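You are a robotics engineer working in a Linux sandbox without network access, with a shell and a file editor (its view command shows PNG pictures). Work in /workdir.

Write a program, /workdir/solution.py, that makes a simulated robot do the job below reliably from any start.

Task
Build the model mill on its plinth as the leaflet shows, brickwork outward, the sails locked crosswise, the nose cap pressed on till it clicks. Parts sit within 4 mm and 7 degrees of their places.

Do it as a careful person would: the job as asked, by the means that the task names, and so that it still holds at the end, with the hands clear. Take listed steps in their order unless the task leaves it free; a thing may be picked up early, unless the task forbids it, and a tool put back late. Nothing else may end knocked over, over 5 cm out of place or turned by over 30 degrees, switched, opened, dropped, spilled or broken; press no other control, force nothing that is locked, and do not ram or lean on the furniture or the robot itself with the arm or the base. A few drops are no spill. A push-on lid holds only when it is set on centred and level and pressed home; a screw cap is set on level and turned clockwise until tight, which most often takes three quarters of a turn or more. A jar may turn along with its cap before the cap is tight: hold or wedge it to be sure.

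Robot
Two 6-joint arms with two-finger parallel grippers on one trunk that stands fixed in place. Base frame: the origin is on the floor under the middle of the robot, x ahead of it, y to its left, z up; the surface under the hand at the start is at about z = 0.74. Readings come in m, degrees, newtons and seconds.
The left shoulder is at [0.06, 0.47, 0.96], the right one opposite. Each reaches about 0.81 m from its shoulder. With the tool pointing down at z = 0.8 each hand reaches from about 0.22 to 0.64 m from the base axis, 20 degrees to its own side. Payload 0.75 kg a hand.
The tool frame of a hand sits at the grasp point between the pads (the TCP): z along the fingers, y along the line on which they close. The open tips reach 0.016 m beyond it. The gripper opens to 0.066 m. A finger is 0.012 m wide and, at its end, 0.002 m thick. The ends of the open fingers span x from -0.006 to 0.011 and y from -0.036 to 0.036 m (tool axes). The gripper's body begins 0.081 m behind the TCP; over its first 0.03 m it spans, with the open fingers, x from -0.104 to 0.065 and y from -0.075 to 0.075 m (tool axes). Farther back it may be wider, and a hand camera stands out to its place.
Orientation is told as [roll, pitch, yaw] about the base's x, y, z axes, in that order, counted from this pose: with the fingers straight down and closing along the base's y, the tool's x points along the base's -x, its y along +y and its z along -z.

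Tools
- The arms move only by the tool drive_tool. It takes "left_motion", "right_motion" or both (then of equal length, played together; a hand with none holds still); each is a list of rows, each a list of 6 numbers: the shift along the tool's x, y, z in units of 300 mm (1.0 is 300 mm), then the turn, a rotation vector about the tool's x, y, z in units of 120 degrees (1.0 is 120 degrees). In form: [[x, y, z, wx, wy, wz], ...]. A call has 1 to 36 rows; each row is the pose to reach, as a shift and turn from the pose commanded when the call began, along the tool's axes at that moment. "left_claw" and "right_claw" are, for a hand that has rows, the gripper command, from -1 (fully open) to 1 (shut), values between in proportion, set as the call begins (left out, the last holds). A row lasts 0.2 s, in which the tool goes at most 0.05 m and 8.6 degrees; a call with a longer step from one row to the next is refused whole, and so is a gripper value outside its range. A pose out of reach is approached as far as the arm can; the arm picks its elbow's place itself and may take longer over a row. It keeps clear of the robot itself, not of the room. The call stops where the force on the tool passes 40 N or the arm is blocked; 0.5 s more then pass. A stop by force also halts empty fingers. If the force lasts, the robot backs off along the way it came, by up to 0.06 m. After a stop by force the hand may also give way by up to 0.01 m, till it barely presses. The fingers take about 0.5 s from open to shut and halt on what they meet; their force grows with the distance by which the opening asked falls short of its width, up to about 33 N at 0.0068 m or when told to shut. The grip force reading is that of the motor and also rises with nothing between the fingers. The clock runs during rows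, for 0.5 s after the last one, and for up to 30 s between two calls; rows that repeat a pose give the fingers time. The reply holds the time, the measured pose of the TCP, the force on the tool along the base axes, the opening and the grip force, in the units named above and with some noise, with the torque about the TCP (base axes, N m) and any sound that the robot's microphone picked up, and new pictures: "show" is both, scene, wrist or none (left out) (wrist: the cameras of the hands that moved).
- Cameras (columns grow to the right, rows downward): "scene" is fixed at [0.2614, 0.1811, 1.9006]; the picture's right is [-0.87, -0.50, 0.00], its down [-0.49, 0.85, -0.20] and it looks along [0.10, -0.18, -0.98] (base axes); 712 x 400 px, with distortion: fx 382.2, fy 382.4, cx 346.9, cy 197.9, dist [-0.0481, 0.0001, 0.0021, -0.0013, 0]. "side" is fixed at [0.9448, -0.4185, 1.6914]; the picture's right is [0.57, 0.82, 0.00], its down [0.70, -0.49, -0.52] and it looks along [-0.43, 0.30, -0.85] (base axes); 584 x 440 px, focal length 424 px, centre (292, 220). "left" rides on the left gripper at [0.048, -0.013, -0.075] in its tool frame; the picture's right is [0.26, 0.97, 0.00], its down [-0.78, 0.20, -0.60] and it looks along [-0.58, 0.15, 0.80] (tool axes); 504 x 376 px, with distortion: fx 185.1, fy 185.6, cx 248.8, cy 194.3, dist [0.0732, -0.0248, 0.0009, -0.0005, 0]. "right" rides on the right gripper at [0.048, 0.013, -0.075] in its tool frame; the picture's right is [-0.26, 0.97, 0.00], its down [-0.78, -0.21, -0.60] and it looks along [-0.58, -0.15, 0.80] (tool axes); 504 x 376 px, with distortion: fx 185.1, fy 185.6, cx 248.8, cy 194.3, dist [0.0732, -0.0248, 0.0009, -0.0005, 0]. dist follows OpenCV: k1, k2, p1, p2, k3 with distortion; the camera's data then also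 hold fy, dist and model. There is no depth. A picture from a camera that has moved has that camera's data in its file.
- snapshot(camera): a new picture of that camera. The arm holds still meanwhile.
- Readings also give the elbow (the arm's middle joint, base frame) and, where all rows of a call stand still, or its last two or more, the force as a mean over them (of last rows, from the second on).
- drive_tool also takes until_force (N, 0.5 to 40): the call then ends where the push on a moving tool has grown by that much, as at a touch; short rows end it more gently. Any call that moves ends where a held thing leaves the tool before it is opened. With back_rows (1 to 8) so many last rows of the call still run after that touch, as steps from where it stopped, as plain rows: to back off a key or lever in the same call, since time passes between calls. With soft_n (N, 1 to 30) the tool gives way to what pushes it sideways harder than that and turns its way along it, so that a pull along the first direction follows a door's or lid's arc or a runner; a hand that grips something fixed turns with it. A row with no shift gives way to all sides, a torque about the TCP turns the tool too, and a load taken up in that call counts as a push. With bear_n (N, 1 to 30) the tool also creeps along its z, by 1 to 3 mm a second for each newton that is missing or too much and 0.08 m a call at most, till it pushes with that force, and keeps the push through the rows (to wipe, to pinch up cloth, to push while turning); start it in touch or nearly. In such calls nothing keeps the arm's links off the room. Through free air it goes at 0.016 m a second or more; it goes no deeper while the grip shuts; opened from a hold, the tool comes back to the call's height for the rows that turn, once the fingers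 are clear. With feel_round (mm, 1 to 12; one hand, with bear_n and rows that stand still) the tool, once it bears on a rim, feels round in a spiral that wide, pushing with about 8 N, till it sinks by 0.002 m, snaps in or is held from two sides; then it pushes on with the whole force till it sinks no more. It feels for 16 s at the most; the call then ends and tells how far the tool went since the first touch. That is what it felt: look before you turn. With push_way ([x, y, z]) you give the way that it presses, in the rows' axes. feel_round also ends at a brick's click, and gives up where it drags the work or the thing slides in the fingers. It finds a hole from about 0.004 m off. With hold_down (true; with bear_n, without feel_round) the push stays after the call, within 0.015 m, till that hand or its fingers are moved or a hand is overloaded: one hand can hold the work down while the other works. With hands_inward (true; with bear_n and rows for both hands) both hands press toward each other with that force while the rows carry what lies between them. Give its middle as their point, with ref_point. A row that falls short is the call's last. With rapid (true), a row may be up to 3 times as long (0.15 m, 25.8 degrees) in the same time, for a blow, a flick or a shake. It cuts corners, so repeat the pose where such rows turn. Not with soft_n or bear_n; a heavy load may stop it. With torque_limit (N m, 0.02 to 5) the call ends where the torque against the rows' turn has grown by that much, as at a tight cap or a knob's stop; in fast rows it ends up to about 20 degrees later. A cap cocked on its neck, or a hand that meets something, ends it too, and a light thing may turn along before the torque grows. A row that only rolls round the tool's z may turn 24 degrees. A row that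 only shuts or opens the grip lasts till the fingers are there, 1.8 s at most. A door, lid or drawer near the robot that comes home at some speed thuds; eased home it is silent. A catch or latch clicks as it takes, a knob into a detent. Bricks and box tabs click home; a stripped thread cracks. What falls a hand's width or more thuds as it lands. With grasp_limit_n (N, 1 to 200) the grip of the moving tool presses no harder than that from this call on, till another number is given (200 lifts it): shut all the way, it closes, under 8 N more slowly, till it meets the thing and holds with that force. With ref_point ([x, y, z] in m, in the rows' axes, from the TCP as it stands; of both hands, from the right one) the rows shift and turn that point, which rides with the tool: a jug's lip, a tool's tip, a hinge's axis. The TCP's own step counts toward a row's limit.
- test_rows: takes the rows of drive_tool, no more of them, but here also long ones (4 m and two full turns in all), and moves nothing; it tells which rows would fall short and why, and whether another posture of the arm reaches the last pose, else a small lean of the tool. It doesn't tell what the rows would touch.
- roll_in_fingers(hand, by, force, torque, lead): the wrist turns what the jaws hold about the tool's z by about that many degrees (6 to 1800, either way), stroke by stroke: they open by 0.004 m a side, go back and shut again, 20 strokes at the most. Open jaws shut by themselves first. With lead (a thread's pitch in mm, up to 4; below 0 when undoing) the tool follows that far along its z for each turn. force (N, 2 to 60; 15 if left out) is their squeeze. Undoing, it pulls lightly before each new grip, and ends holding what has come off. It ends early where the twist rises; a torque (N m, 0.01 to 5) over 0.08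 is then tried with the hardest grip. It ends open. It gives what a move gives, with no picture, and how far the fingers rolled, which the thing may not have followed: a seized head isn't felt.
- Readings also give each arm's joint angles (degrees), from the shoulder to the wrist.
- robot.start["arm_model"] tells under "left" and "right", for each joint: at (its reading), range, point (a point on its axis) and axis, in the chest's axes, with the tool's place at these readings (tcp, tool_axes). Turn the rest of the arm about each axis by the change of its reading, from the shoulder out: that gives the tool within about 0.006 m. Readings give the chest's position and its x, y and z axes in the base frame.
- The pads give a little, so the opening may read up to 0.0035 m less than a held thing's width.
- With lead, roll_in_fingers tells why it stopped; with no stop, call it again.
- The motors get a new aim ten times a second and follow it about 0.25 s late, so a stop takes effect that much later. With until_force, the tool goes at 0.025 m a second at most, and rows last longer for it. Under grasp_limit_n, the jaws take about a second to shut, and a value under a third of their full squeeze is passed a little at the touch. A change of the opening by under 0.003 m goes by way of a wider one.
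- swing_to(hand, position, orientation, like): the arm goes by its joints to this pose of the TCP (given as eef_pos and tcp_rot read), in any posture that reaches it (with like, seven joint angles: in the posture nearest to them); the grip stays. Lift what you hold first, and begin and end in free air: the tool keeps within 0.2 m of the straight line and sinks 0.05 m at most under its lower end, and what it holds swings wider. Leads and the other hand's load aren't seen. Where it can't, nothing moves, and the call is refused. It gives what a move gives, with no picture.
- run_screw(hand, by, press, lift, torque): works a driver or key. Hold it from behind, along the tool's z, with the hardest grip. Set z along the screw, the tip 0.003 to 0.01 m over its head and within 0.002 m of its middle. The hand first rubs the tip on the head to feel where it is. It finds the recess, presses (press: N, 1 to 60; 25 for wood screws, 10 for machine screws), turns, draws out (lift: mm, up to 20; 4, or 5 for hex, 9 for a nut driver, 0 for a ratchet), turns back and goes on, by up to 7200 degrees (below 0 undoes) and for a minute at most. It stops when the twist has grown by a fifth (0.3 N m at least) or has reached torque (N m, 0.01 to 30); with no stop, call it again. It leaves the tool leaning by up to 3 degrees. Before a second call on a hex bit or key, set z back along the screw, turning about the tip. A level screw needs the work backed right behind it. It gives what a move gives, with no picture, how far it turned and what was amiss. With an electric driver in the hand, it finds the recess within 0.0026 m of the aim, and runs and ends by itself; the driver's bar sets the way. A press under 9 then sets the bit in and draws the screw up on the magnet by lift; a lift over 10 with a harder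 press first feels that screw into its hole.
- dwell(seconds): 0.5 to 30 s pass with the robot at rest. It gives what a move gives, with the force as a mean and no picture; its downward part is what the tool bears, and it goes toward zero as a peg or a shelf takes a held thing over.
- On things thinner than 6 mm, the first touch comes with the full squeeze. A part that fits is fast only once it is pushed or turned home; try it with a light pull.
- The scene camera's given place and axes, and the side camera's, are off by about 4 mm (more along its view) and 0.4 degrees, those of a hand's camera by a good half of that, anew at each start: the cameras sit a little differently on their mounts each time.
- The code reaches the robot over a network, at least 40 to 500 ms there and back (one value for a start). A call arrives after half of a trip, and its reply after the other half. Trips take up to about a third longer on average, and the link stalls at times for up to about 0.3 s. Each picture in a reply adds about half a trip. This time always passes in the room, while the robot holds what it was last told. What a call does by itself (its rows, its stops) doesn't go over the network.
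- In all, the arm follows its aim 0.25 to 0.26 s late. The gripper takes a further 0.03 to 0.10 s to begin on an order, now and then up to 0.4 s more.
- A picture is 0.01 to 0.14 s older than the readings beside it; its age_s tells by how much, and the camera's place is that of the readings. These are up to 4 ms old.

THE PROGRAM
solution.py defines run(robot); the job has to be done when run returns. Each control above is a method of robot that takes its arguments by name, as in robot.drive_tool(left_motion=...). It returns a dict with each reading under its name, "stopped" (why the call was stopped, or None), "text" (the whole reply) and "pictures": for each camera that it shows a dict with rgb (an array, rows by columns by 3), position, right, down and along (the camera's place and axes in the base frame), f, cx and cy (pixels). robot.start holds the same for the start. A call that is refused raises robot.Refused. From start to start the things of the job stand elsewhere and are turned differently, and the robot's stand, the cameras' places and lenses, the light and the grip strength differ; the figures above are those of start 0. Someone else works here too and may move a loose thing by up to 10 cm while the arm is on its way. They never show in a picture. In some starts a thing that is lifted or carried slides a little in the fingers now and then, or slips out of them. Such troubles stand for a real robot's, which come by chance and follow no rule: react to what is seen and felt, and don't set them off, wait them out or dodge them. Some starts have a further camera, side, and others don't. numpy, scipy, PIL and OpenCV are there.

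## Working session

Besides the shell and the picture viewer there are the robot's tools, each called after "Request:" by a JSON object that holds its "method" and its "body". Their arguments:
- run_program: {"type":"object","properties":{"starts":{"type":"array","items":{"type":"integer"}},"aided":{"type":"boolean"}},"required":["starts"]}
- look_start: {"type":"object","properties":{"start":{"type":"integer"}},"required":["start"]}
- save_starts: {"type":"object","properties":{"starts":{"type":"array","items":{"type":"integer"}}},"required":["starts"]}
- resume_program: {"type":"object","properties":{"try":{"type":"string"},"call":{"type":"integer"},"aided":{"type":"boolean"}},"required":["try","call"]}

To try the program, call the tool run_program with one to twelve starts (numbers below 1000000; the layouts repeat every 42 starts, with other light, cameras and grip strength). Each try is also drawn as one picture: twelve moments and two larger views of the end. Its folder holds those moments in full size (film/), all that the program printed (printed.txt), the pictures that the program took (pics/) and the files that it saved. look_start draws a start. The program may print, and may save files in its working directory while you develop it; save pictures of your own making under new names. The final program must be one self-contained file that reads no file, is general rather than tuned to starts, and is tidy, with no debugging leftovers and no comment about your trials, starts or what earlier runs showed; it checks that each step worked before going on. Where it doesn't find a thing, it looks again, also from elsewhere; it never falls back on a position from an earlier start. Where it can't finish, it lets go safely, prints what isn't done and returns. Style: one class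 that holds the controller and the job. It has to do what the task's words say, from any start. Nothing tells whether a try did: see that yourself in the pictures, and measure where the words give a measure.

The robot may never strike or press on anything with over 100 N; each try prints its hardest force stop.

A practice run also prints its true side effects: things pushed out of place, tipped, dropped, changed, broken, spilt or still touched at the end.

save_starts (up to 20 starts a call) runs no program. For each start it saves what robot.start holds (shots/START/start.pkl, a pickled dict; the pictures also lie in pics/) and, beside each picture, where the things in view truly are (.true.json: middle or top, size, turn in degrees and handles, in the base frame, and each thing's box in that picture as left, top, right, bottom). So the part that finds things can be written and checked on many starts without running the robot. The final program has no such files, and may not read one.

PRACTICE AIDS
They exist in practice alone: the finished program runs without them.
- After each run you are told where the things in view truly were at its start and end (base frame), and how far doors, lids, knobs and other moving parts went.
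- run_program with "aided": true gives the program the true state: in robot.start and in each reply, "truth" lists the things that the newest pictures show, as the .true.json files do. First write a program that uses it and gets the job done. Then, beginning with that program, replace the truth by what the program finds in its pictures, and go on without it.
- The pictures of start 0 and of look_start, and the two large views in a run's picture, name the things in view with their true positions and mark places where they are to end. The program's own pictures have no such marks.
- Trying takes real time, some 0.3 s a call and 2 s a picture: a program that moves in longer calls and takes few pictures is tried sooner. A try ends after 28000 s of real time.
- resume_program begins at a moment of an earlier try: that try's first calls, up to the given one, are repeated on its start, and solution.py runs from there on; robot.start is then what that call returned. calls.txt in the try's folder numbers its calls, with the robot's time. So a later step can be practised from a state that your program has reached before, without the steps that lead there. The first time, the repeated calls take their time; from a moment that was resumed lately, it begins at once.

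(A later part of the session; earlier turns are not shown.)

```bash
cd /workdir; cat src/d_arm.py
```

```text
# ---------------------------------------------------------------- arms

LINKS = np.array([[0, 0, 0], [0, 0, 0], [0.05955, 0, 0.3], [0, 0, 0.3], [0, 0, 0], [0, 0, 0.1998]])
JOINT_AXES = (2, 1, 1, 2, 1, 2)
LOWEST, HIGHEST = np.array([[-150, -29, 22, -166, 17, -166], [150, 70.3, 168, 166, 120, 166]]) * DEG
FARTHEST_AIM = np.array([174, 69.8, 176, 174, 125, 174]) * DEG
PINCH = np.array([3.5, 0, 13]) * MM
POINTING_DOWN = np.diag([-1.0, 1.0, -1.0])
WIDEST, EMPTY_GAP, FULL_SQUEEZE = 66 * MM, 0.7 * MM, 200
DROOP = np.array([0, 0.165, 0.184, 0.7, 0.35, 4]) * DEG  # for each N m of the arm's own weight
GIVE = np.array([1.1, 0.18, 0.2, 0.65, 1.2, 4]) * DEG  # for each N m of a push
JOINT_ERRORS = np.array([0.7, 0.5, 0.6, 3, 1.6, 2.8]) * DEG  # how far the readings may be off
PLAY = spread(0.35, 0.08)
EFFORT = np.array([0.3, 0.3, 0.2, 0.25, 0.25, 0.25])
# Balls along the arm: shares of the shoulder's, elbow's and wrist's places, and radius.
LIMBS = np.array([[0, k / 5, 1 - k / 5, 0.05] for k in (1, 2, 3, 4)] + [[0, 1, 0, 0.07], [0.3, 0.7, 0, 0.06]])


def joint_frames(shoulder, joints):
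    """The frames after each joint, the last being the tool's; joints may hold many postures."""
    frame, frames = pose(shoulder), []
    for link, axis, angle in zip(LINKS, JOINT_AXES, np.moveaxis(joints, -1, 0)):
        a, b = (axis + 1) % 3, (axis + 2) % 3
        step = np.tile(pose(link), np.shape(angle) + (1, 1))
        step[..., a, a] = step[..., b, b] = np.cos(angle)
        step[..., b, a], step[..., a, b] = np.sin(angle), -np.sin(angle)
        frame = frame @ step
        frames.append(frame)
    return frames


def joints_for(shoulder, tools):
    """Joint angles for tool poses, elbow up; not a number where they are out of reach."""
    upper, lower, bend = np.linalg.norm(LINKS[2]), LINKS[3, 2], np.arctan2(LINKS[2, 0], LINKS[2, 2])
    x, y, z = np.moveaxis(tools[..., :3, 3] - LINKS[5, 2] * tools[..., :3, 2] - shoulder, -1, 0)
    reach, slope = np.sqrt(x * x + y * y + z * z), np.arctan2(np.hypot(x, y), z)
    reach = reach - np.clip(reach - upper - lower + 1e-6, 0, 2 * MM)
    with np.errstate(invalid="ignore"):
        first = slope - np.arccos((upper ** 2 + reach ** 2 - lower ** 2) / (2 * upper * reach)) - bend
        second = slope + np.arccos((lower ** 2 + reach ** 2 - upper ** 2) / (2 * lower * reach))
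    outward = unit(np.stack([x, y, 0 * z], -1))
    forearm = frames_of(0 * outward, np.cross(Z, outward), outward * np.sin(second)[..., None] + Z * np.cos(second)[..., None])
    wrist = np.swapaxes(forearm[..., :3, :3], -1, -2) @ tools[..., :3, :3]
    return np.stack([np.arctan2(y, x), first, second - first, np.arctan2(wrist[..., 1, 2], wrist[..., 0, 2]),
                     np.arccos(np.clip(wrist[..., 2, 2], -1, 1)), np.arctan2(wrist[..., 2, 1], -wrist[..., 2, 0])], -1)


def posture_cost(joints):
    """Nothing for an easy posture, more toward the ends of the joints' ranges, infinite beyond them."""
    room = np.minimum(joints - LOWEST, HIGHEST - joints)
    cost = (np.maximum(1 - room / (np.array([10, 7, 20, 12, 12, 12]) * DEG), 0) ** 2).sum(-1) * 3
    return np.where((room > 0).all(-1), cost, np.inf)


def tool_rates(frames):
    """The tool's twist, in its own axes, for a turn of each joint."""
    back = inverse(frames[-1])
    return np.stack([adjoint(back @ frame)[:, 3 + axis] for frame, axis in zip(frames, JOINT_AXES)], 1)


def weight_torques(frames):
    masses = ((1, 0.79, (0.01, 0, 0.2)), (2, 0.32, (0, 0, 0.1)), (3, 0.41, (0, 0, -0.05)),
              (4, 0.12, (0, 0, 0.047)), (5, 0.6, (-0.015, 0, -0.085)))
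    torques = np.zeros(6)
    for link, mass, centre in masses:
        for joint in range(link + 1):
            lever, axis = carry(frames[link], np.array(centre)) - frames[joint][:3, 3], frames[joint][:3, JOINT_AXES[joint]]
            torques[joint] += 9.81 * mass * (lever[0] * axis[1] - lever[1] * axis[0])
    return torques


def finger_outline(side, gap=0.0):
    """Solids and marks of one finger, in the tool's axes."""
    def inner(x, z):
        return x, side * (gap / MM / 2 - 0.2 + 7.3 * (14.7 - z) / 72), z

    def slab(*corners):
        return np.array([point for x, z, thick in corners for point in (inner(x, z), (x, side * (gap / MM / 2 + thick), z))])

    blade = slab((-1.1, 15.9, 1.4), (9, 15.9, 1.4), (20.2, -41.3, 27.1), (-19.9, -54.3, 21.9), (-27.5, -58.3, 21.9), (12, -58.3, 22))
    knuckle = slab(*[(18.9 + x, z - 49.8, 25.9) for x, z, _ in circle(17.6, 0)])
    carriage = slab(*[(x, z, 32) for x in (-18.3, 19.4) for z in (-58.3, -70.3)])
    window = np.array([inner(*at) for at in ((-16.7, -55.3), (2.8, -1.8), (11, -43), (20.2, -52.9), (19.1, -55.3))])
    return [blade, knuckle, carriage], [(window, -Y * side)]


def jaws_model():
    (solids, marks), (more_solids, more_marks) = (finger_outline(side, WIDEST) for side in (1, -1))
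    return fixture(solids + more_solids, marks + more_marks, pitch=0.7)


def hand_balls():
    """Balls that wrap either shut hand with some room to spare, and the way each moves as the fingers open."""
    balls = []
    for depth, side in itertools.product((1.2, 3.8, 7, 11, 16, 22, 29, 38, 49, 62), (-1, 1)):
        radius = 0.9 + 0.16 * depth
        for x in np.linspace(radius - 1.1 - 0.34 * depth, 9 - radius + 0.26 * depth, 4 if depth < 20 else 3):
            balls.append((x, side * (0.1 * depth + radius), 16 - depth, radius + 0.8 + 0.08 * depth, side / 2 / MM))
    balls += [(0, y, -89, 33, 0) for y in (-42, -14, 14, 42)] + [(*corner, 21, 0) for corner in box(22, 124, (-97, -80))]
    balls += [(x, side * x / 3.7, z, radius, 0) for x, z, radius in ((52.6, -81.4, 17.5), (32, -85, 13)) for side in (-1, 1)]
    balls += [(-90, 0, -122, 42, 0), (-55, 0, -122, 40, 0), (0, 0, -125, 50, 0), (-5, 0, -165, 50, 0), (-5, 0, -200, 54, 0)]
    balls = np.array(balls) * MM
    return balls[:, :4], np.outer(balls[:, 4], [0, 1, 0, 0])


SHUT_HAND, HAND_OPENING = hand_balls()


def hand_at(tools, gap, load=np.zeros((0, 4))):
    """The balls of a hand and of what it holds, for one or many tool poses and openings."""
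    balls = np.vstack([SHUT_HAND, load]) + np.multiply.outer(gap, np.vstack([HAND_OPENING, 0 * load]))
    centres = carry_each(tools, balls[..., :3])
    return np.concatenate([centres, np.broadcast_to(balls[..., 3:], centres.shape[:-1] + (1,))], -1)


def least_gap(balls, others):
    """The least distance between each set of balls and one other set."""
    centres, points = balls[..., :3].astype(np.float32), others[:, :3].astype(np.float32)
    squares = (centres ** 2).sum(-1)[..., None] - 2 * centres @ points.T + (points ** 2).sum(-1)
    return ((np.sqrt(np.maximum(squares, 0)) - others[:, 3].astype(np.float32)).min(-1) - balls[..., 3]).min(-1)


# ---------------------------------------------------------------- grasps

STANDOFF, LIFT = 35 * MM, 30 * MM
# A part that is hard to get at is taken askew or by the very tips: the slant, and how much less deep.
MAKESHIFTS = np.array([(slant * DEG, less * MM) for less in (0, 2, 4.5) for slant in (0, -9, 9, -18, 18, -27, 27, -36, 36)])
THIN = 7 * MM
LET_FALL = 4 * MM  # a part that is laid down may be let go this far up, if the fingertips are in the way
MEETING_PLACES = np.array([(-110, y, z) for y in (-110, -40, 30) for z in (100, 160)]) * MM  # over the mat
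ANY_TURNS = Rotation.random(400, 0).as_matrix()
AWKWARD = 38  # a part that costs more than this to take is rather nudged first
PASSING, LAYING = 5.0, 4.0  # costs of handing a part over, and of laying it down or taking it up again


def opening(width):
    return np.minimum(width + 13 * MM, WIDEST)


def crowding(gaps, balls):
    """The cost of the gaps that a set of balls leaves to its surroundings; grazing them is a last resort."""
    costs, grazing = 2 * np.maximum(1 - gaps / (0.3 * balls[..., 3] + 3 * MM), 0) ** 2, -gaps.min(-1) / MM
    return np.where(grazing < 3.5, costs.max(-1) + 0.1 * costs.sum(-1) + (grazing > 0.9) * (10 + 8 * grazing), np.inf)


def makeshift(tools, widths, slant, less):
    """Grasps with the line of closing slanted, and so much deeper that both fingers still reach."""
    tools = tools @ pose(PINCH, X * slant) @ pose(-PINCH)
    return shifted(tools, tools[..., :3, 2] * (widths * abs(np.sin(slant)) / 2 - less)[:, None])


def room_to(model, tools, gaps):
    """The room between a part and the hand at each of these poses in the part's axes."""
    return gaps_to(model, np.eye(4), hand_at(tools, gaps).reshape(-1, 4), 5 * MM).reshape(len(tools), -1).min(1)


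def straddles(model, tools, widths):
    return np.min([room_to(model, tools @ place(z=-back), widths) for back in (-1, 15)], 0)


def tools_for(grips, pitch):
    """The tool's poses all round each grip's line of closing, with their widths and costs."""
    found = []
    for (point, line, width, cost), side in itertools.product(grips, (1, -1)):
        first = frames_of(0 * Z, Y if line[2] else Z, line)[:3, 1]
        ways = rotation(np.outer(np.arange(0, 360, pitch) * DEG, line)) @ first
        found += [(tool @ pose(-PINCH), width * MM, cost) for tool in frames_of(np.array(point) * MM, line * side, ways)]
    return map(np.array, zip(*found))


def grasps_of(model):
    """The ways to hold a part: the tool's poses in the part's axes, with their widths and costs."""
    if model.grasps is None:
        tools, widths, costs = tools_for(model.grips, model.grip_pitch)
        fine = np.minimum(straddles(model, tools, widths), straddles(model, tools, opening(widths))) > -1.3 * MM
        tools, widths, costs = tools[fine], widths[fine], costs[fine]
        rooms = np.array([straddles(model, makeshift(tools, widths, *how), opening(widths)) for how in MAKESHIFTS])
        x, _, z = carry_each(np.linalg.inv(tools), model.points).T
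        bites = 17 * MM - np.where(np.abs(x - PINCH[0]) < 9 * MM, z, PINCH[2]).min(0) - MAKESHIFTS[:, 1:]
        twisting = 1 + (widths < THIN) * np.maximum(bites / (9 * MM), 1.2)  # a thin part held askew jams in its holder
        extras = (twisting * MAKESHIFTS[:, :1] / (14 * DEG)) ** 2 + (MAKESHIFTS[:, 1:] / (1.2 * MM)) ** 2
        extras += (np.maximum(7 * MM - bites, 0) / MM) ** 2
        extras[(rooms < np.minimum(rooms[0] - 0.3 * MM, MM)) | (bites < 3 * MM)] = np.inf
        model.grasps = Record(tools=tools, widths=widths, costs=costs, extras=extras, passing=None)
    return model.grasps


def passing_costs(model, tool, width):
    """The cost of handing a part, held so, to each grasp of the other hand, for each likeness."""
    grasps = grasps_of(model)
    takers = inverse(tool) @ model.likenesses[:, None] @ grasps.tools
    spacing = np.linalg.norm(carry_each(takers, PINCH[None])[..., 0, :] - PINCH, axis=-1) + np.abs(grasps.widths - width) / 2
    worth = (takers[..., 2, 2] < 0.4) & (spacing > 14 * MM)
    costs = np.full(worth.shape, np.inf)
    widths = np.broadcast_to(grasps.widths, worth.shape)[worth]
    gaps = least_gap(hand_at(takers[worth], widths + 6 * MM), hand_at(np.eye(4), width + 6 * MM))
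    costs[worth] = np.where(gaps > 4 * MM, PASSING + 5 * np.maximum(1 - gaps / (20 * MM), 0) ** 2, np.inf)
    return costs + grasps.costs


def laying_costs(model, tools, widths, letting_go):
    """The cost of laying a part down, or taking it up, for each way it can rest, each likeness and each grasp;
    and which way is up then in the part's axes, for a part may be let go at a tilt from which it falls back."""
    def height(ups):
        return -(ups @ (model.corners - model.balance).T).min(-1)

    tools = model.likenesses[:, None] @ tools
    balls, backward = hand_at(shifted(tools, -model.balance), opening(widths)), -tools[..., :3, 2]
    tilts = np.arange(0, 71 if letting_go else 21, 10)[:, None, None, None] * DEG
    lowest, results = height(np.array(model.rests)[:, 2]).min(), []
    for rest in model.rests:
        up, wobbly = rest[2], height(unit(circle(1, 1)) @ rest).min() < height(rest[2])
        ups = unit(up * np.cos(tilts) + unit(backward - up * (backward @ up)[..., None]) * np.sin(tilts))
        heights = height(ups)
        falls_back = np.logical_and.accumulate(np.diff(heights, axis=0) > 0)[1:] | (tilts[:-2, ..., 0] == 0)
        gaps = np.sum(balls[..., :3] * ups[..., None, :], -1) - balls[..., 3] + heights[..., None] + 2 * MM
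        costs = LAYING + (heights - heights[0]) / (5 * MM) + 1 - np.sum(backward * ups, -1)
        costs += crowding(gaps + LET_FALL * letting_go, balls) + letting_go * (heights[0] / lowest - 1 + 7 * wobbly)
        costs = np.where(falls_back, costs[:-2], np.inf)
        results.append((costs.min(0), np.take_along_axis(ups, costs.argmin(0)[None, ..., None], 0)[0]))
    return map(np.array, zip(*results))


def shoved(model, up, tools, shifts):
    """Where a part slides to, in its own axes, if the hand goes by each shift or a little less or more; it yields as little as it can."""
    turn = np.r_[np.cross(model.balance, up), up] / (0.4 * model.radius)
    yields = np.vstack([np.c_[turn_onto(up, Z)[:2], np.zeros((2, 3))], turn])
    probes, stages = [nudged(np.eye(4), -0.2 * MM * twist) for twist in (np.zeros(6), *yields)], [np.eye(4)]
    for share in np.linspace(0, 1.1, 23)[1:]:
        hands = np.linalg.inv(stages[-1]) @ shifted(tools, shifts * share)
        room, *others = (room_to(model, probe @ hands, opening(0)) for probe in probes)
        slopes = (others - room) / (0.2 * MM)
        twists = (np.maximum(-room - MM, 0) * slopes / ((slopes ** 2).sum(0) + 0.05)).T @ yields
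        stages.append(stages[-1] @ [nudged(np.eye(4), twist) for twist in twists])
    return np.stack(stages[-5::2], 1)
```

```bash
cd /workdir; cat src/i_handling.py
```

```text
    # ------------------------------------------------------------ handling

    def relabel(self, thing, likeness):
        """Takes a like-looking turn of the thing for its pose."""
        self.redefine(thing, thing.value @ likeness, adjoint(inverse(likeness)) @ self.rates(thing))

    def relabel_for(self, step, thing):
        """Takes the like-looking turn that is nearest to the step's seat."""
        seat, frame = self.seat(step), self.where(thing)
        self.relabel(thing, min(thing.model.likenesses, key=lambda likeness: apart(seat, frame @ likeness)[1]))

    def make_room(self, arm, tools):
        """Sends the other arm home if it is near where this one is to work; gives the balls of that space."""
        other = self.other(arm)
        space = self.arm_balls(arm, self.postures(arm, np.array(tools)), WIDEST, self.load_balls(arm)).reshape(-1, 4)
        if not least_gap(self.arm_balls(other, other.joints, other.gap), space) > 20 * MM:
            self.go_home(other)
        return space

    def inspect(self, thing):
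        """Looks at a loose part from two sides and works out anew how it lies; its holders and seats are the likeliest."""
        spot, views, seen_from = self.middle(thing), [], np.zeros(3)
        distances = np.array([0.06, 0.1, 0.15]) + thing.model.radius
        painted = thing.value[:3, :3] @ thing.model.patches[0][0][1] if thing.model.patches else np.zeros(3)

        def dislike(ways):
            return 8 * (ways[:, 2] - 0.75) ** 2 + 6 * (ways @ seen_from) ** 2 - 2 * np.abs(ways @ painted)

        for arm in sorted(self.arms * 2, key=lambda arm: np.linalg.norm(arm.shoulder - spot)):
            if len(views) < 2 and self.face(arm, spot, distances, dislike):
                views.append(self.look(arm.camera))
                seen_from = unit(views[-1].pose[:3, 3] - spot)
        if views:
            homes = [self.mat.value @ holder for holder in thing.holders] + [self.seat(step) for step in self.open_steps(thing)]
            homes = [home for home in homes if np.linalg.norm(carry(home, thing.model.centre) - spot) < 20 * MM]
            choices = [(score + 0.1, frame) for score, frame in (self.judge(thing, home, spread(1, 1.5), views) for home in homes)]
            choices += [self.judge(thing, thing.value, spread(2, 4), views), self.identify(thing, spot, views)]
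            score, frame = max(choices, key=lambda choice: choice[0])
            self.inspected = score, views, thing.value  # DEV
            rejections = sum(np.linalg.norm(spot - old) < 15 * MM for old in thing.false_spots)
            if score < SURE + 0.05 - 0.06 * min(rejections + 2 * self.threaded(thing), 2):
                thing.known = False
                thing.false_spots.append(spot)
                raise Trouble(f"the {thing.name} is not where it was seen")
            self.put(thing, frame, spread(1.5, 2))
            self.study_again(views, thing)

    def locate(self, thing):
        """Makes sure where a loose part is and how it lies; if it is not where it was seen, it is searched for."""
        for _ in range(3):
            if not thing.known:
                self.search(thing)
            with contextlib.suppress(Trouble):
                return self.inspect(thing)
        raise Trouble(f"the {thing.name} was not found")

    def approach(self, arm, thing, tool, width):
        """Brings the open hand to a pose on a thing, guided by its camera."""
        def goal(back):
            return self.where(thing) @ tool @ pose(-Z * back)

        arm.width = width
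        if not thing.holder and thing not in self.built.values():
            self.make_room(arm, [goal(0), goal(STANDOFF)])
        self.set_gap(arm, opening(width))
        self.travel(arm, self.postures(arm, goal(STANDOFF)))
        arm.way_back, planned = arm.tool, goal(0)
        for back, within in ((STANDOFF / 2, 2 * MM), (0, 2 * MM), (0, 1.2 * MM)):
            score = self.look(arm.camera, thing).scores.get(thing, 1)
            if back and score < SURE - 0.05 or apart(planned, goal(0))[0] > 8 * MM:
                thing.doubts += 1
                raise Trouble(f"the {thing.name} is not where the hand is")
            self.settle(arm, goal(back), within)

    def close_on(self, arm, thing, tool, width, squeeze=FULL_SQUEEZE):
        self.approach(arm, thing, tool, width)
        self.set_gap(arm, 0, grasp_limit_n=squeeze)
        self.gripped = arm.gap  # DEV
        if not max(width - 5 * MM, EMPTY_GAP) < arm.gap < width + 8 * MM:
            thing.doubts += 1
            raise Trouble(f"the fingers missed the {thing.name}")

    def nudge(self, thing, arm, tool, shift):
        """Pushes a part with the fingertips and goes back the same way."""
        self.approach(arm, thing, tool, 0)
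        thing.doubts += 1
        self.glide(arm, thing.value @ shifted(tool, shift), 3 * MM)
        self.snapshot(arm.camera)  # DEV
        self.glide(arm, thing.value @ tool)
        self.back_off(arm)

    def take(self, arm, thing, grasp):
        """Takes a thing from where it lies, or from the other hand."""
        tool, width, slant = grasp
        giver, way_out = thing.holder, self.way_out(thing)
        may_jam = slant and width < THIN and self.in_holder(thing)
        self.close_on(arm, thing, tool, width, 5 + 2 * self.failures if may_jam else FULL_SQUEEZE)
        self.hand_to(thing, arm)
        arm.way_back = None
        if giver:
            self.let_go(giver)
        else:
            self.draw_out(arm, way_out, may_jam)
        if may_jam:
            self.set_gap(arm, 0, grasp_limit_n=FULL_SQUEEZE)
        self.take_stock(arm, slant)

    def draw_out(self, arm, way, may_jam):
        """Frees the held thing. If it does not follow a light pull, it is worked loose, or failing that let go."""
        start, thing = arm.tool, arm.load
        for vigour in (0, 0.7, 1, 1)[bool(may_jam):] if self.in_holder(thing) else ():
            lengths = np.linspace((arm.tool - start)[2, 3] + MM, 14 * MM, 3 + int(24 * vigour))
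            self.rub(arm, np.array([shifted(start, Z * length) for length in lengths]), Z, vigour, pull=2.5 * Z * vigour)
            self.say("  drawn", vigour, (arm.tool - start)[:3, 3] / MM)  # DEV
            if (arm.tool - start)[2, 3] > 11.5 * MM:
                break
        else:
            if self.in_holder(thing):
                self.let_go(arm)
                raise Trouble(f"the {thing.name} sticks in its holder")
        self.glide(arm, shifted(start, way), 6 * MM)
        self.unsettle_mat(0.7)

    def take_stock(self, arm, slant):
        """Finds how the thing sits in the fingers, which centre it and may have turned it square."""
        thing, view = arm.load, self.snapshot(arm.camera)
        self.unsettle(thing, spread(1.2, np.array([2 + abs(slant) / DEG / 4, 3, 2])) / SLIDING)
        if slant:
            pivot = pose(PINCH - Z * arm.width * abs(np.sin(slant)) / 2)
            guesses = [pivot @ pose(turn=X * slant * share) @ inverse(pivot) @ thing.value for share in (0, 0.5, 1)]
            thing.value = max(guesses, key=lambda guess: self.judge(thing, arm.tool @ guess, spread(2, 4), [view])[0])
        self.study(view, thing)

    def let_go(self, arm):
        """Eases off, opens the fingers and draws the hand back."""
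        self.follow(arm, [arm.joints])
        if arm.load:
            self.hand_to(arm.load, None)
        arm.way_back = arm.tool @ pose(-Z * STANDOFF)
        self.back_off(arm)

    def back_off(self, arm):
        """Goes back the way the hand came, as far as that is within reach."""
        if not arm.load:
            self.set_gap(arm, opening(arm.width))
        twist, arm.way_back = twist_between(arm.tool, arm.way_back), None
        postures = self.postures(arm, np.array([nudged(arm.tool, twist * share) for share in np.linspace(0, 1, 6)[1:]]))
        self.follow(arm, [*postures[np.isfinite(postures).all(1)]] or [arm.joints])

    def look_on(self, arm, point, dislike, size, space=None):
        """Turns the camera of a free hand on what the other hand holds, or is about to seat."""
        self.set_gap(arm, WIDEST)
        return self.face(arm, point, np.array([0.07, 0.1, 0.15]) + min(size, 50 * MM), dislike, space)

    @staticmethod
    def off_broadside(thing, ways):
        """The cost of looking at a held thing from these directions rather than at its broad side."""
        return 8 * (ways[:, 2] - 0.4) ** 2 - 4 * np.abs(ways @ thing.holder.tool[:3, 1])

    def change_grasp(self, thing, frame, taking):
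        """Hands the thing over at the given pose, or else lays it down there."""
        arm = thing.holder
        goal = frame @ inverse(thing.value)
        self.go_home(self.other(arm))
        self.travel(arm, self.postures(arm, goal if taking else shifted(goal, Z * LIFT)))
        self.look(arm.camera, thing)
        if taking:
            if self.look_on(self.other(arm), self.middle(thing), lambda ways: self.off_broadside(thing, ways), thing.model.radius):
                self.unsettle(thing, SLACKS[1])
                self.look(self.other(arm).camera, thing)
            self.take(self.other(arm), thing, taking)
        else:
            arm.way_back = arm.tool
            self.glide(arm, frame @ inverse(thing.value), 6 * MM)
            self.let_go(arm)
            self.put(thing, come_to_rest(thing.model, frame, lambda points: self.ground(points, thing)), spread(3, 5))

    def in_holder(self, thing):
        return any(np.linalg.norm(carry(self.mat.value @ holder, thing.model.centre) - self.middle(thing)) < 5 * MM for holder in thing.holders)

    def loose_parts(self, step):
        return [thing for thing in self.parts if thing.model is step.model and thing not in self.built.values()]

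    def pick_up(self, step, parking=False):
        """Takes up one of the parts that suit the step, a stray one first; one that lies badly is nudged beforehand."""
        things = self.loose_parts(step)
        for nudges in itertools.count():
            for thing in things:
                if thing.doubts or not (thing.known and self.in_holder(thing)):
                    self.locate(thing)
            strays = [thing for thing in things if not self.in_holder(thing)]
            cost, thing, arm, grasp = self.choose_pick(step, strays or things, parking)
            lies_badly = cost > AWKWARD and strays and self.middle(strays[0])[2] < self.mat.value[2, 3] + 30 * MM
            push = lies_badly and nudges < 4 and self.cheapest_nudge(strays[0])
            if not push:
                break
            self.nudge(strays[0], *push)
        if not thing:
            raise Trouble(f"no grasp was found for the {step.name}")
        self.take(arm, thing, grasp)
        return thing

    def fetch(self, step):
        """Gets the step's part into a hand that can seat it; a grasp with which that has failed counts for less."""
        for _ in range(8):
            thing = self.arms[0].load or self.arms[1].load or self.pick_up(step)
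            arm = thing.holder
            if self.threaded(thing):
                self.relabel_for(step, thing)
                return thing
            costs = self.seating_costs(arm, step, thing, inverse(thing.value)[None], arm.width) + 4 * arm.wear
            change = self.choose_change(step, thing) if costs.min() > PASSING + 2 else (np.inf,)
            if change[0] + 1 < costs.min():
                self.change_grasp(thing, *change[1:])
            elif np.isfinite(costs.min()):
                self.relabel(thing, inverse(step.model.likenesses[costs.argmin()]))
                return thing
            else:
                break
        raise Trouble(f"the {step.name} cannot be seated as it is held")

    def park(self, thing):
        """Lays a held part down where it can be had when its turn comes."""
        step = self.steps[self.parts.index(thing)]
        with self.with_mill_before(step):
            _, frame, _ = self.choose_change(step, thing, parking=True)
        if frame is None:
            raise Trouble(f"there is no room for the {thing.name}")
        self.change_grasp(thing, frame, None)

    def look_ahead(self, step):
        """Checks on the loose parts that the pictures cast doubt on, and moves those that the mill would hem in."""
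        for arm in self.arms:
            if arm.load and arm.load.model is step.model:
                return
            if arm.load:
                self.park(arm.load)
        for later, thing in zip(self.steps, self.parts):
            if thing.known and thing not in self.built.values() and thing.doubts > 2:
                self.locate(thing)
            if thing.known and thing.moves_left and self.steps.index(later) > self.steps.index(step):
                at_first, at_its_turn = self.taking_costs(later, thing)
                if at_its_turn < max(6, at_first + 4):
                    thing.moves_left = 0
                elif np.isinf(at_first) or self.choose_pick(later, [thing], parking=True)[1]:
                    thing.moves_left -= 1
                    self.park(self.pick_up(later, parking=True))
```

```bash
cd /workdir; cat src/j_job.py src/z_end.py
```

```text
    # ------------------------------------------------------------ seating a part

    @staticmethod
    def on_shaft(step):
        return step.seat[2, 2] < 0.5

    def misfit(self, step, thing):
        """The twist from the seat to the part; a turn about the shaft counts for the light sail alone."""
        seat, frame = self.seat(step), self.where(thing)
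        if self.on_shaft(step) and step.name != "light sail":
            frame = pose(frame[:3, 3], turn_onto(seat[:3, 2], frame[:3, 2]) @ seat[:3, :3])
        return twist_between(seat, frame)

    def sits(self, step, thing):
        """Whether the part is seen in its place; on the shaft it has more play."""
        self.relabel_for(step, thing)
        allowed = spread(4.2, 10) if self.on_shaft(step) else spread(3.5, 6.5)
        fast = self.clicked or step is not self.steps[-1]
        return fast and np.linalg.norm((self.misfit(step, thing) / allowed).reshape(2, 3), axis=1).max() < 1

    def take_aim(self, work):
        """Notes where the seat is and how the part is held. A part on the shaft may be rocking the mill,
        so the seat then stays where it was, and only its turn is renewed."""
        seat, thing = self.seat(work.step), work.thing
        if self.threaded(thing):
            turned_like = seat if work.step.name == "light sail" else self.where(thing)
            seat = frames_of(work.seat[:3, 3], turned_like[:3, 1], work.seat[:3, 2])
        work.seat, work.grip = seat, inverse(thing.value)

    @staticmethod
    def seating(work, height):
        """The tool's pose that holds the part so far before its seat."""
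        return work.seat @ pose(Z * height) @ work.aside @ work.grip

    def post_watcher(self, work, space):
        """Sets the other hand's camera across the working hand's line of sight, and elsewhere than at the last attempt."""
        watcher, thing, threading = self.other(work.arm), work.thing, self.on_shaft(work.step)
        point = carry(self.built["head"].value, SHAFT_TIP + 15 * MM * X) if threading else carry(work.seat, Z * thing.model.entry)
        own, last = (unit(self.where(arm.camera)[:3, 3] - point) for arm in (work.arm, watcher))

        def dislike(ways):
            across = 2 * (ways[:, 2] - 0.3) ** 2 + 10 * (ways @ work.seat[:3, 2] + 0.35) ** 2 + 10 * (ways @ own) ** 4
            return (across if threading else self.off_broadside(thing, ways)) + 4 * (work.arm.wear > 1) * (ways @ last) ** 4

        if self.look_on(watcher, point, dislike, max(thing.model.radius, 25 * MM * threading), space):
            work.cameras.append(watcher.camera)

    def watch(self, work, cameras, touched=1.0):
        """Looks at the part and at what it is to sit on, which may have been rocked; tells whether it was seen.
        If the part seems to have slid in the fingers, their own camera has the last word."""
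        thing, before = work.thing, work.thing.value
        bases = [self.built[work.step.base]] + [self.built["dark sail"] for _ in range(work.step.name == "light sail")]
        for part in self.built.values():
            self.unsettle(part, spread(0.25, 0.35) * touched * (1 + 3 * (part.freedom is THREADED)))
        self.unsettle(thing, spread(0.5, 1.2))
        views = [self.look(camera, *bases, thing) for camera in cameras]
        if thing.holder and cameras[-1] is not work.arm.camera and apart(thing.value, before)[0] > 2.5 * MM:
            self.unsettle(thing, spread(0.5, 1.2))
            views.append(self.look(work.arm.camera, *bases, thing))
        return max(view.scores.get(thing, 0) for view in views) > SURE

    def gauge(self, work):
        """The part's misfit after a push, as seen from the side; on the shaft it takes both cameras."""
        self.watch(work, work.cameras[::-1][:1 + self.on_shaft(work.step)], 2)
        self.report("saw", work)  # DEV
        return self.misfit(work.step, work.thing)

    def push(self, work, start, end, vigour=0):
        """Moves the part from one height to the other, rubbing it to and fro so that it slips in.
        The arm yields outward as it presses, so it aims a little inward, and learns from its misses."""
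        arm, threading, count = work.arm, self.on_shaft(work.step), 3 + int(abs(start - end) / (4 * MM) + 27 * vigour)
        _, outward, axis = frames_of(0 * Z, work.seat[:3, 3] - arm.shoulder, work.seat[:3, 2])[:3, :3].T
        tools = np.array([self.seating(work, height) for height in np.linspace(start, end, count)])
        self.rub(arm, shifted(tools, work.lead - 0.8 * MM * outward * max(vigour, threading)), axis, vigour)
        self.report(f"pushed {vigour}", work)  # DEV
        miss, gain = carry(tools[-1], PINCH) - carry(arm.tool, PINCH), 0.35 * (not vigour) if threading else 0.25 * vigour
        work.lead = np.clip(work.lead + gain * (miss - axis * (miss @ axis)), -1.5 * MM, 1.5 * MM)

    def line_up(self, work, gate):
        """Holds the part just before the gate, after a look at it there."""
        self.settle(work.arm, self.seating(work, gate.height + 5 * MM), 2.5 * MM)
        self.watch(work, work.cameras)
        self.take_aim(work)
        self.settle(work.arm, self.seating(work, gate.height + 2.5 * MM), 0.8 * MM, work.seat[:3, 2])
        self.report("lined", work)  # DEV

    def pass_gate(self, work, gate):
        """Lines the part up and tries it lightly, each time a little differently, until it goes in."""
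        for attempt, vigour in zip(range(8), itertools.cycle(gate.vigours)):
            work.aside = nudged(np.eye(4), self.random.normal(0, attempt * spread(0.06 * (X + Y), 0.07 * Z)))
            self.line_up(work, gate)
            aim = gate.height - gate.depth
            self.push(work, aim + 2.5 * MM if vigour else gate.height + MM, aim, vigour)
            misfit = self.gauge(work)
            if 1.2 * MM < gate.height - misfit[2] < THROUGH:
                self.push(work, aim, aim - 3 * MM, 0.4 * vigour)
                misfit = self.gauge(work)
            level = self.on_shaft(work.step) or abs(misfit[4]) < 4 * DEG
            if gate.height - misfit[2] > THROUGH and np.linalg.norm(misfit[:2]) < 3.5 * MM and level:
                work.aside, work.lead = nudged(np.eye(4), twist_between(np.eye(4), work.aside) / 2), work.lead / 2
                return
        raise Trouble(f"the {work.step.name} does not go in")

    def press_home(self, work):
        """Slides the part on, stretch by stretch; where it sticks, the hand eases off and then rubs it on.
        On the shaft it gives up sooner, since a part that sticks there takes the tower along."""
        height, stalls, threading = self.misfit(work.step, work.thing)[2], 0, self.on_shaft(work.step)
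        for _ in range(14):
            stretch = (10 if threading else 14) * MM / (1 + bool(stalls))
            self.push(work, height - MM, max(height - stretch, -(2 + stalls) * MM), 0.2 * stalls)
            height, before = self.gauge(work)[2], height
            if height < (2 + 0.5 * stalls) * MM:
                return
            stalls = (stalls + 1) * (height > before - 3 * MM)
            if stalls:
                self.settle(work.arm, self.seating(work, height + MM), MM)
            if stalls > (2 if threading else 4):
                break
        raise Trouble(f"the {work.step.name} does not go home")

    def square_up(self, arm, step, thing):
        """Turns and shifts a part of the tower, within its play, toward where the leaflet has it."""
        frame, start, most = self.where(thing), arm.tool, spread(1.5 * (X + Y), 15 * Z)
        twist = np.clip(twist_between(frame, self.drawn_place(step)), -most, most)
        if np.abs(twist / spread(1.4, 1.2)).max() > 1:
            self.glide(arm, nudged(frame, twist) @ inverse(frame) @ start)
        for part in self.with_riders(thing) if not thing.holder else ():
            part.value = arm.tool @ inverse(start) @ part.value

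    def brace(self, arm):
        """Takes hold of the head."""
        head, other = self.built["head"], self.other(arm)
        tools, widths, costs = tools_for(BRACES, 10)
        slants = np.array([0, -9, 9, -18, 18]) * DEG
        tools = np.array([makeshift(tools, widths, slant, (costs == 0) * widths * abs(np.sin(slant)) / 2) for slant in slants])
        costs = costs + self.reach_costs(arm, head, head.value @ tools, widths, 0 * Z) + (slants[:, None] / (3 * DEG)) ** 2
        fine = np.isfinite(costs)
        if fine.any():
            balls = self.arm_balls(arm, self.postures(arm, head.value @ tools[fine]), WIDEST)
            costs[fine] += 99 * (least_gap(balls, self.arm_balls(other, other.joints, other.gap)) < 5 * MM)
        self.brace_costs = costs  # DEV
        if not costs.min() < 99:
            raise Trouble("the head cannot be held")
        best = np.unravel_index(costs.argmin(), costs.shape)
        self.close_on(arm, head, tools[best], widths[best[1]])

    def squeeze(self, arms, tools, before, after):
        """Has the hands push against each other, going from one force and common shift to the next."""
        motions = {}
        for arm, tool, sign in zip(arms, tools, (1, -1)):
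            leverage = sign * tool[:3, :3] @ tool_rates(joint_frames(0, arm.joints))[:3]
            aims = [self.aim_for(arm, self.postures(arm, shifted(tool, shift)), np.tanh(force @ leverage / 0.15) * (sign > 0), sign * force)
                    for force, shift in [before + (after - before) * share for share in (0.3, 0.6, 0.9, 1, 1, 1)]]
            if not np.isfinite(aims).all():
                raise Trouble(f"the {arm.name} arm does not reach that far")
            motions[arm] = aims
        rows = {f"{arm.name}_motion": [(twist_between(arm.commanded, aim) / spread(300, 120)).tolist() for aim in aims]
                for arm, aims in motions.items()}
        reply = self.robot.drive_tool(**rows)
        for arm in arms:
            arm.commanded = motions[arm][-1]
        self.check_move(reply, arms)

    def click(self, work):
        """Presses the cap on, harder and harder until it clicks, while the other hand takes up the push.
        If nothing is heard, a light pull shows whether it is fast."""
        arm, helper = work.arm, self.other(work.arm)
        self.settle(arm, self.seating(work, self.misfit(work.step, work.thing)[2]), MM)
        self.brace(helper)
        tools, state = [arm.tool, helper.tool], np.zeros((2, 3))
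        line = unit(carry(tools[1], PINCH) - carry(tools[0], PINCH))
        for force in (2, 4, 6, 8, 10, 12, 14, 17, 20, 23, 26):
            state, before = np.array([line * force, state[1] - 0.8 * (helper.tool - tools[1])[:3, 3]]), state
            self.squeeze([arm, helper], tools, before, state)
            self.report(f"squeeze {force} {state[1] / MM}", work)  # DEV
            if self.clicked or apart(inverse(tools[1]) @ tools[0], inverse(helper.tool) @ arm.tool)[0] > 14 * MM:
                break
        self.squeeze([arm, helper], tools, state, state / 2)
        self.squeeze([arm, helper], tools, state / 2, state * 0)
        self.report("squeeze 0", work)  # DEV
        if not self.clicked:
            self.glide(arm, self.seating(work, 14 * MM), 4 * MM)
            self.clicked = self.gauge(work)[2] < 3 * MM
            if not self.clicked:
                raise Trouble("the nose cap did not click")
        self.let_go(arm)
        self.watch(work, work.cameras[:1], 2)
        self.square_up(helper, self.step_named("head"), self.built["head"])
        self.let_go(helper)

    def fit(self, step, thing):
        """Seats a held part while the other hand's camera looks on from the side."""
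        arm, model = thing.holder, thing.model
        work = Record(step=step, thing=thing, arm=arm, cameras=[arm.camera], seat=self.seat(step), aside=np.eye(4), lead=0 * Z)
        self.take_aim(work)
        arm.wear, self.clicked = arm.wear + 1, self.clicked and self.threaded(thing)
        hover, home = (self.seating(work, height) for height in (model.entry + HOVER, 0))
        space = self.make_room(arm, [hover, home, home @ pose(-Z * STANDOFF)])
        if not self.depth_in(step, thing):
            self.travel(arm, self.postures(arm, hover))
        arm.way_back = hover
        self.post_watcher(work, space)
        self.unsettle(thing, SLACKS[1] / 2)
        self.watch(work, work.cameras[::-1])
        self.take_aim(work)
        for gate in model.gates:
            if gate.height - self.misfit(step, thing)[2] < THROUGH:
                self.pass_gate(work, gate)
        if step is self.steps[-1]:
            self.click(work)
        else:
            self.press_home(work)
            if any(later.base == step.name for later in self.steps):
                self.square_up(arm, step, thing)
            self.let_go(arm)
        self.unsettle(thing, spread(1, 1 + 2 * self.on_shaft(step)))
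        seen = self.watch(work, work.cameras, 2)
        self.report("left", work)  # DEV
        if not (seen and self.sits(step, thing)):
            raise Trouble(f"the {step.name} does not sit in its place")

    # ------------------------------------------------------------ the job

    def recover(self, trouble):
        """Draws the hands back from whatever they were at, an empty one first."""
        print(f"Trying again: {trouble}.")
        self.unsettle_mat(3)
        for part in self.built.values():
            self.unsettle(part, spread(0.4, 0.8))
        for arm in sorted(self.arms, key=lambda arm: bool(arm.load)):
            with contextlib.suppress(Trouble, self.robot.Refused):
                if arm.load and self.threaded(arm.load):
                    self.let_go(arm)
                elif arm.way_back is not None:
                    self.back_off(arm)

    def attempt(self, action, tries):
        for self.failures in range(tries):
            try:
                action()
                return True
            except (Trouble, self.robot.Refused, ValueError, cv2.error) as trouble:
                self.recover(trouble)
        return False

    def left_in_seat(self, step):
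        """The part that an earlier attempt left in the step's seat, if a new look shows that it sits well."""
        for thing in self.loose_parts(step):
            if thing.known and not thing.holder and self.depth_in(step, thing):
                self.inspect(thing)
                if self.sits(step, thing):
                    return thing
        return None

    def add(self, step):
        thing = self.left_in_seat(step)
        if not thing:
            self.look_ahead(step)
            thing = self.fetch(step)
            self.fit(step, thing)
        self.built[step.name] = thing
        thing.base, thing.freedom = self.built[step.base], THREADED if self.on_shaft(step) else 1

    def withdraw(self):
        """Lays down what is still held and takes the hands away."""
        for arm in self.arms:
            if arm.load:
                self.attempt(lambda: arm.load and self.park(arm.load), 3)
        for arm in self.arms:
            self.attempt(lambda: self.go_home(arm), 3)

    def build(self):
        if self.attempt(self.survey, 3):
            for step in self.steps:
                if not self.attempt(lambda: self.add(step), 10):
                    break
        self.withdraw()
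        missing = [step.name for step in self.steps if step.name not in self.built]
        print(f"Not done: {', '.join(missing)}." if missing else "The mill is built.")


def run(robot):
    MillBuilder(robot).build()
```

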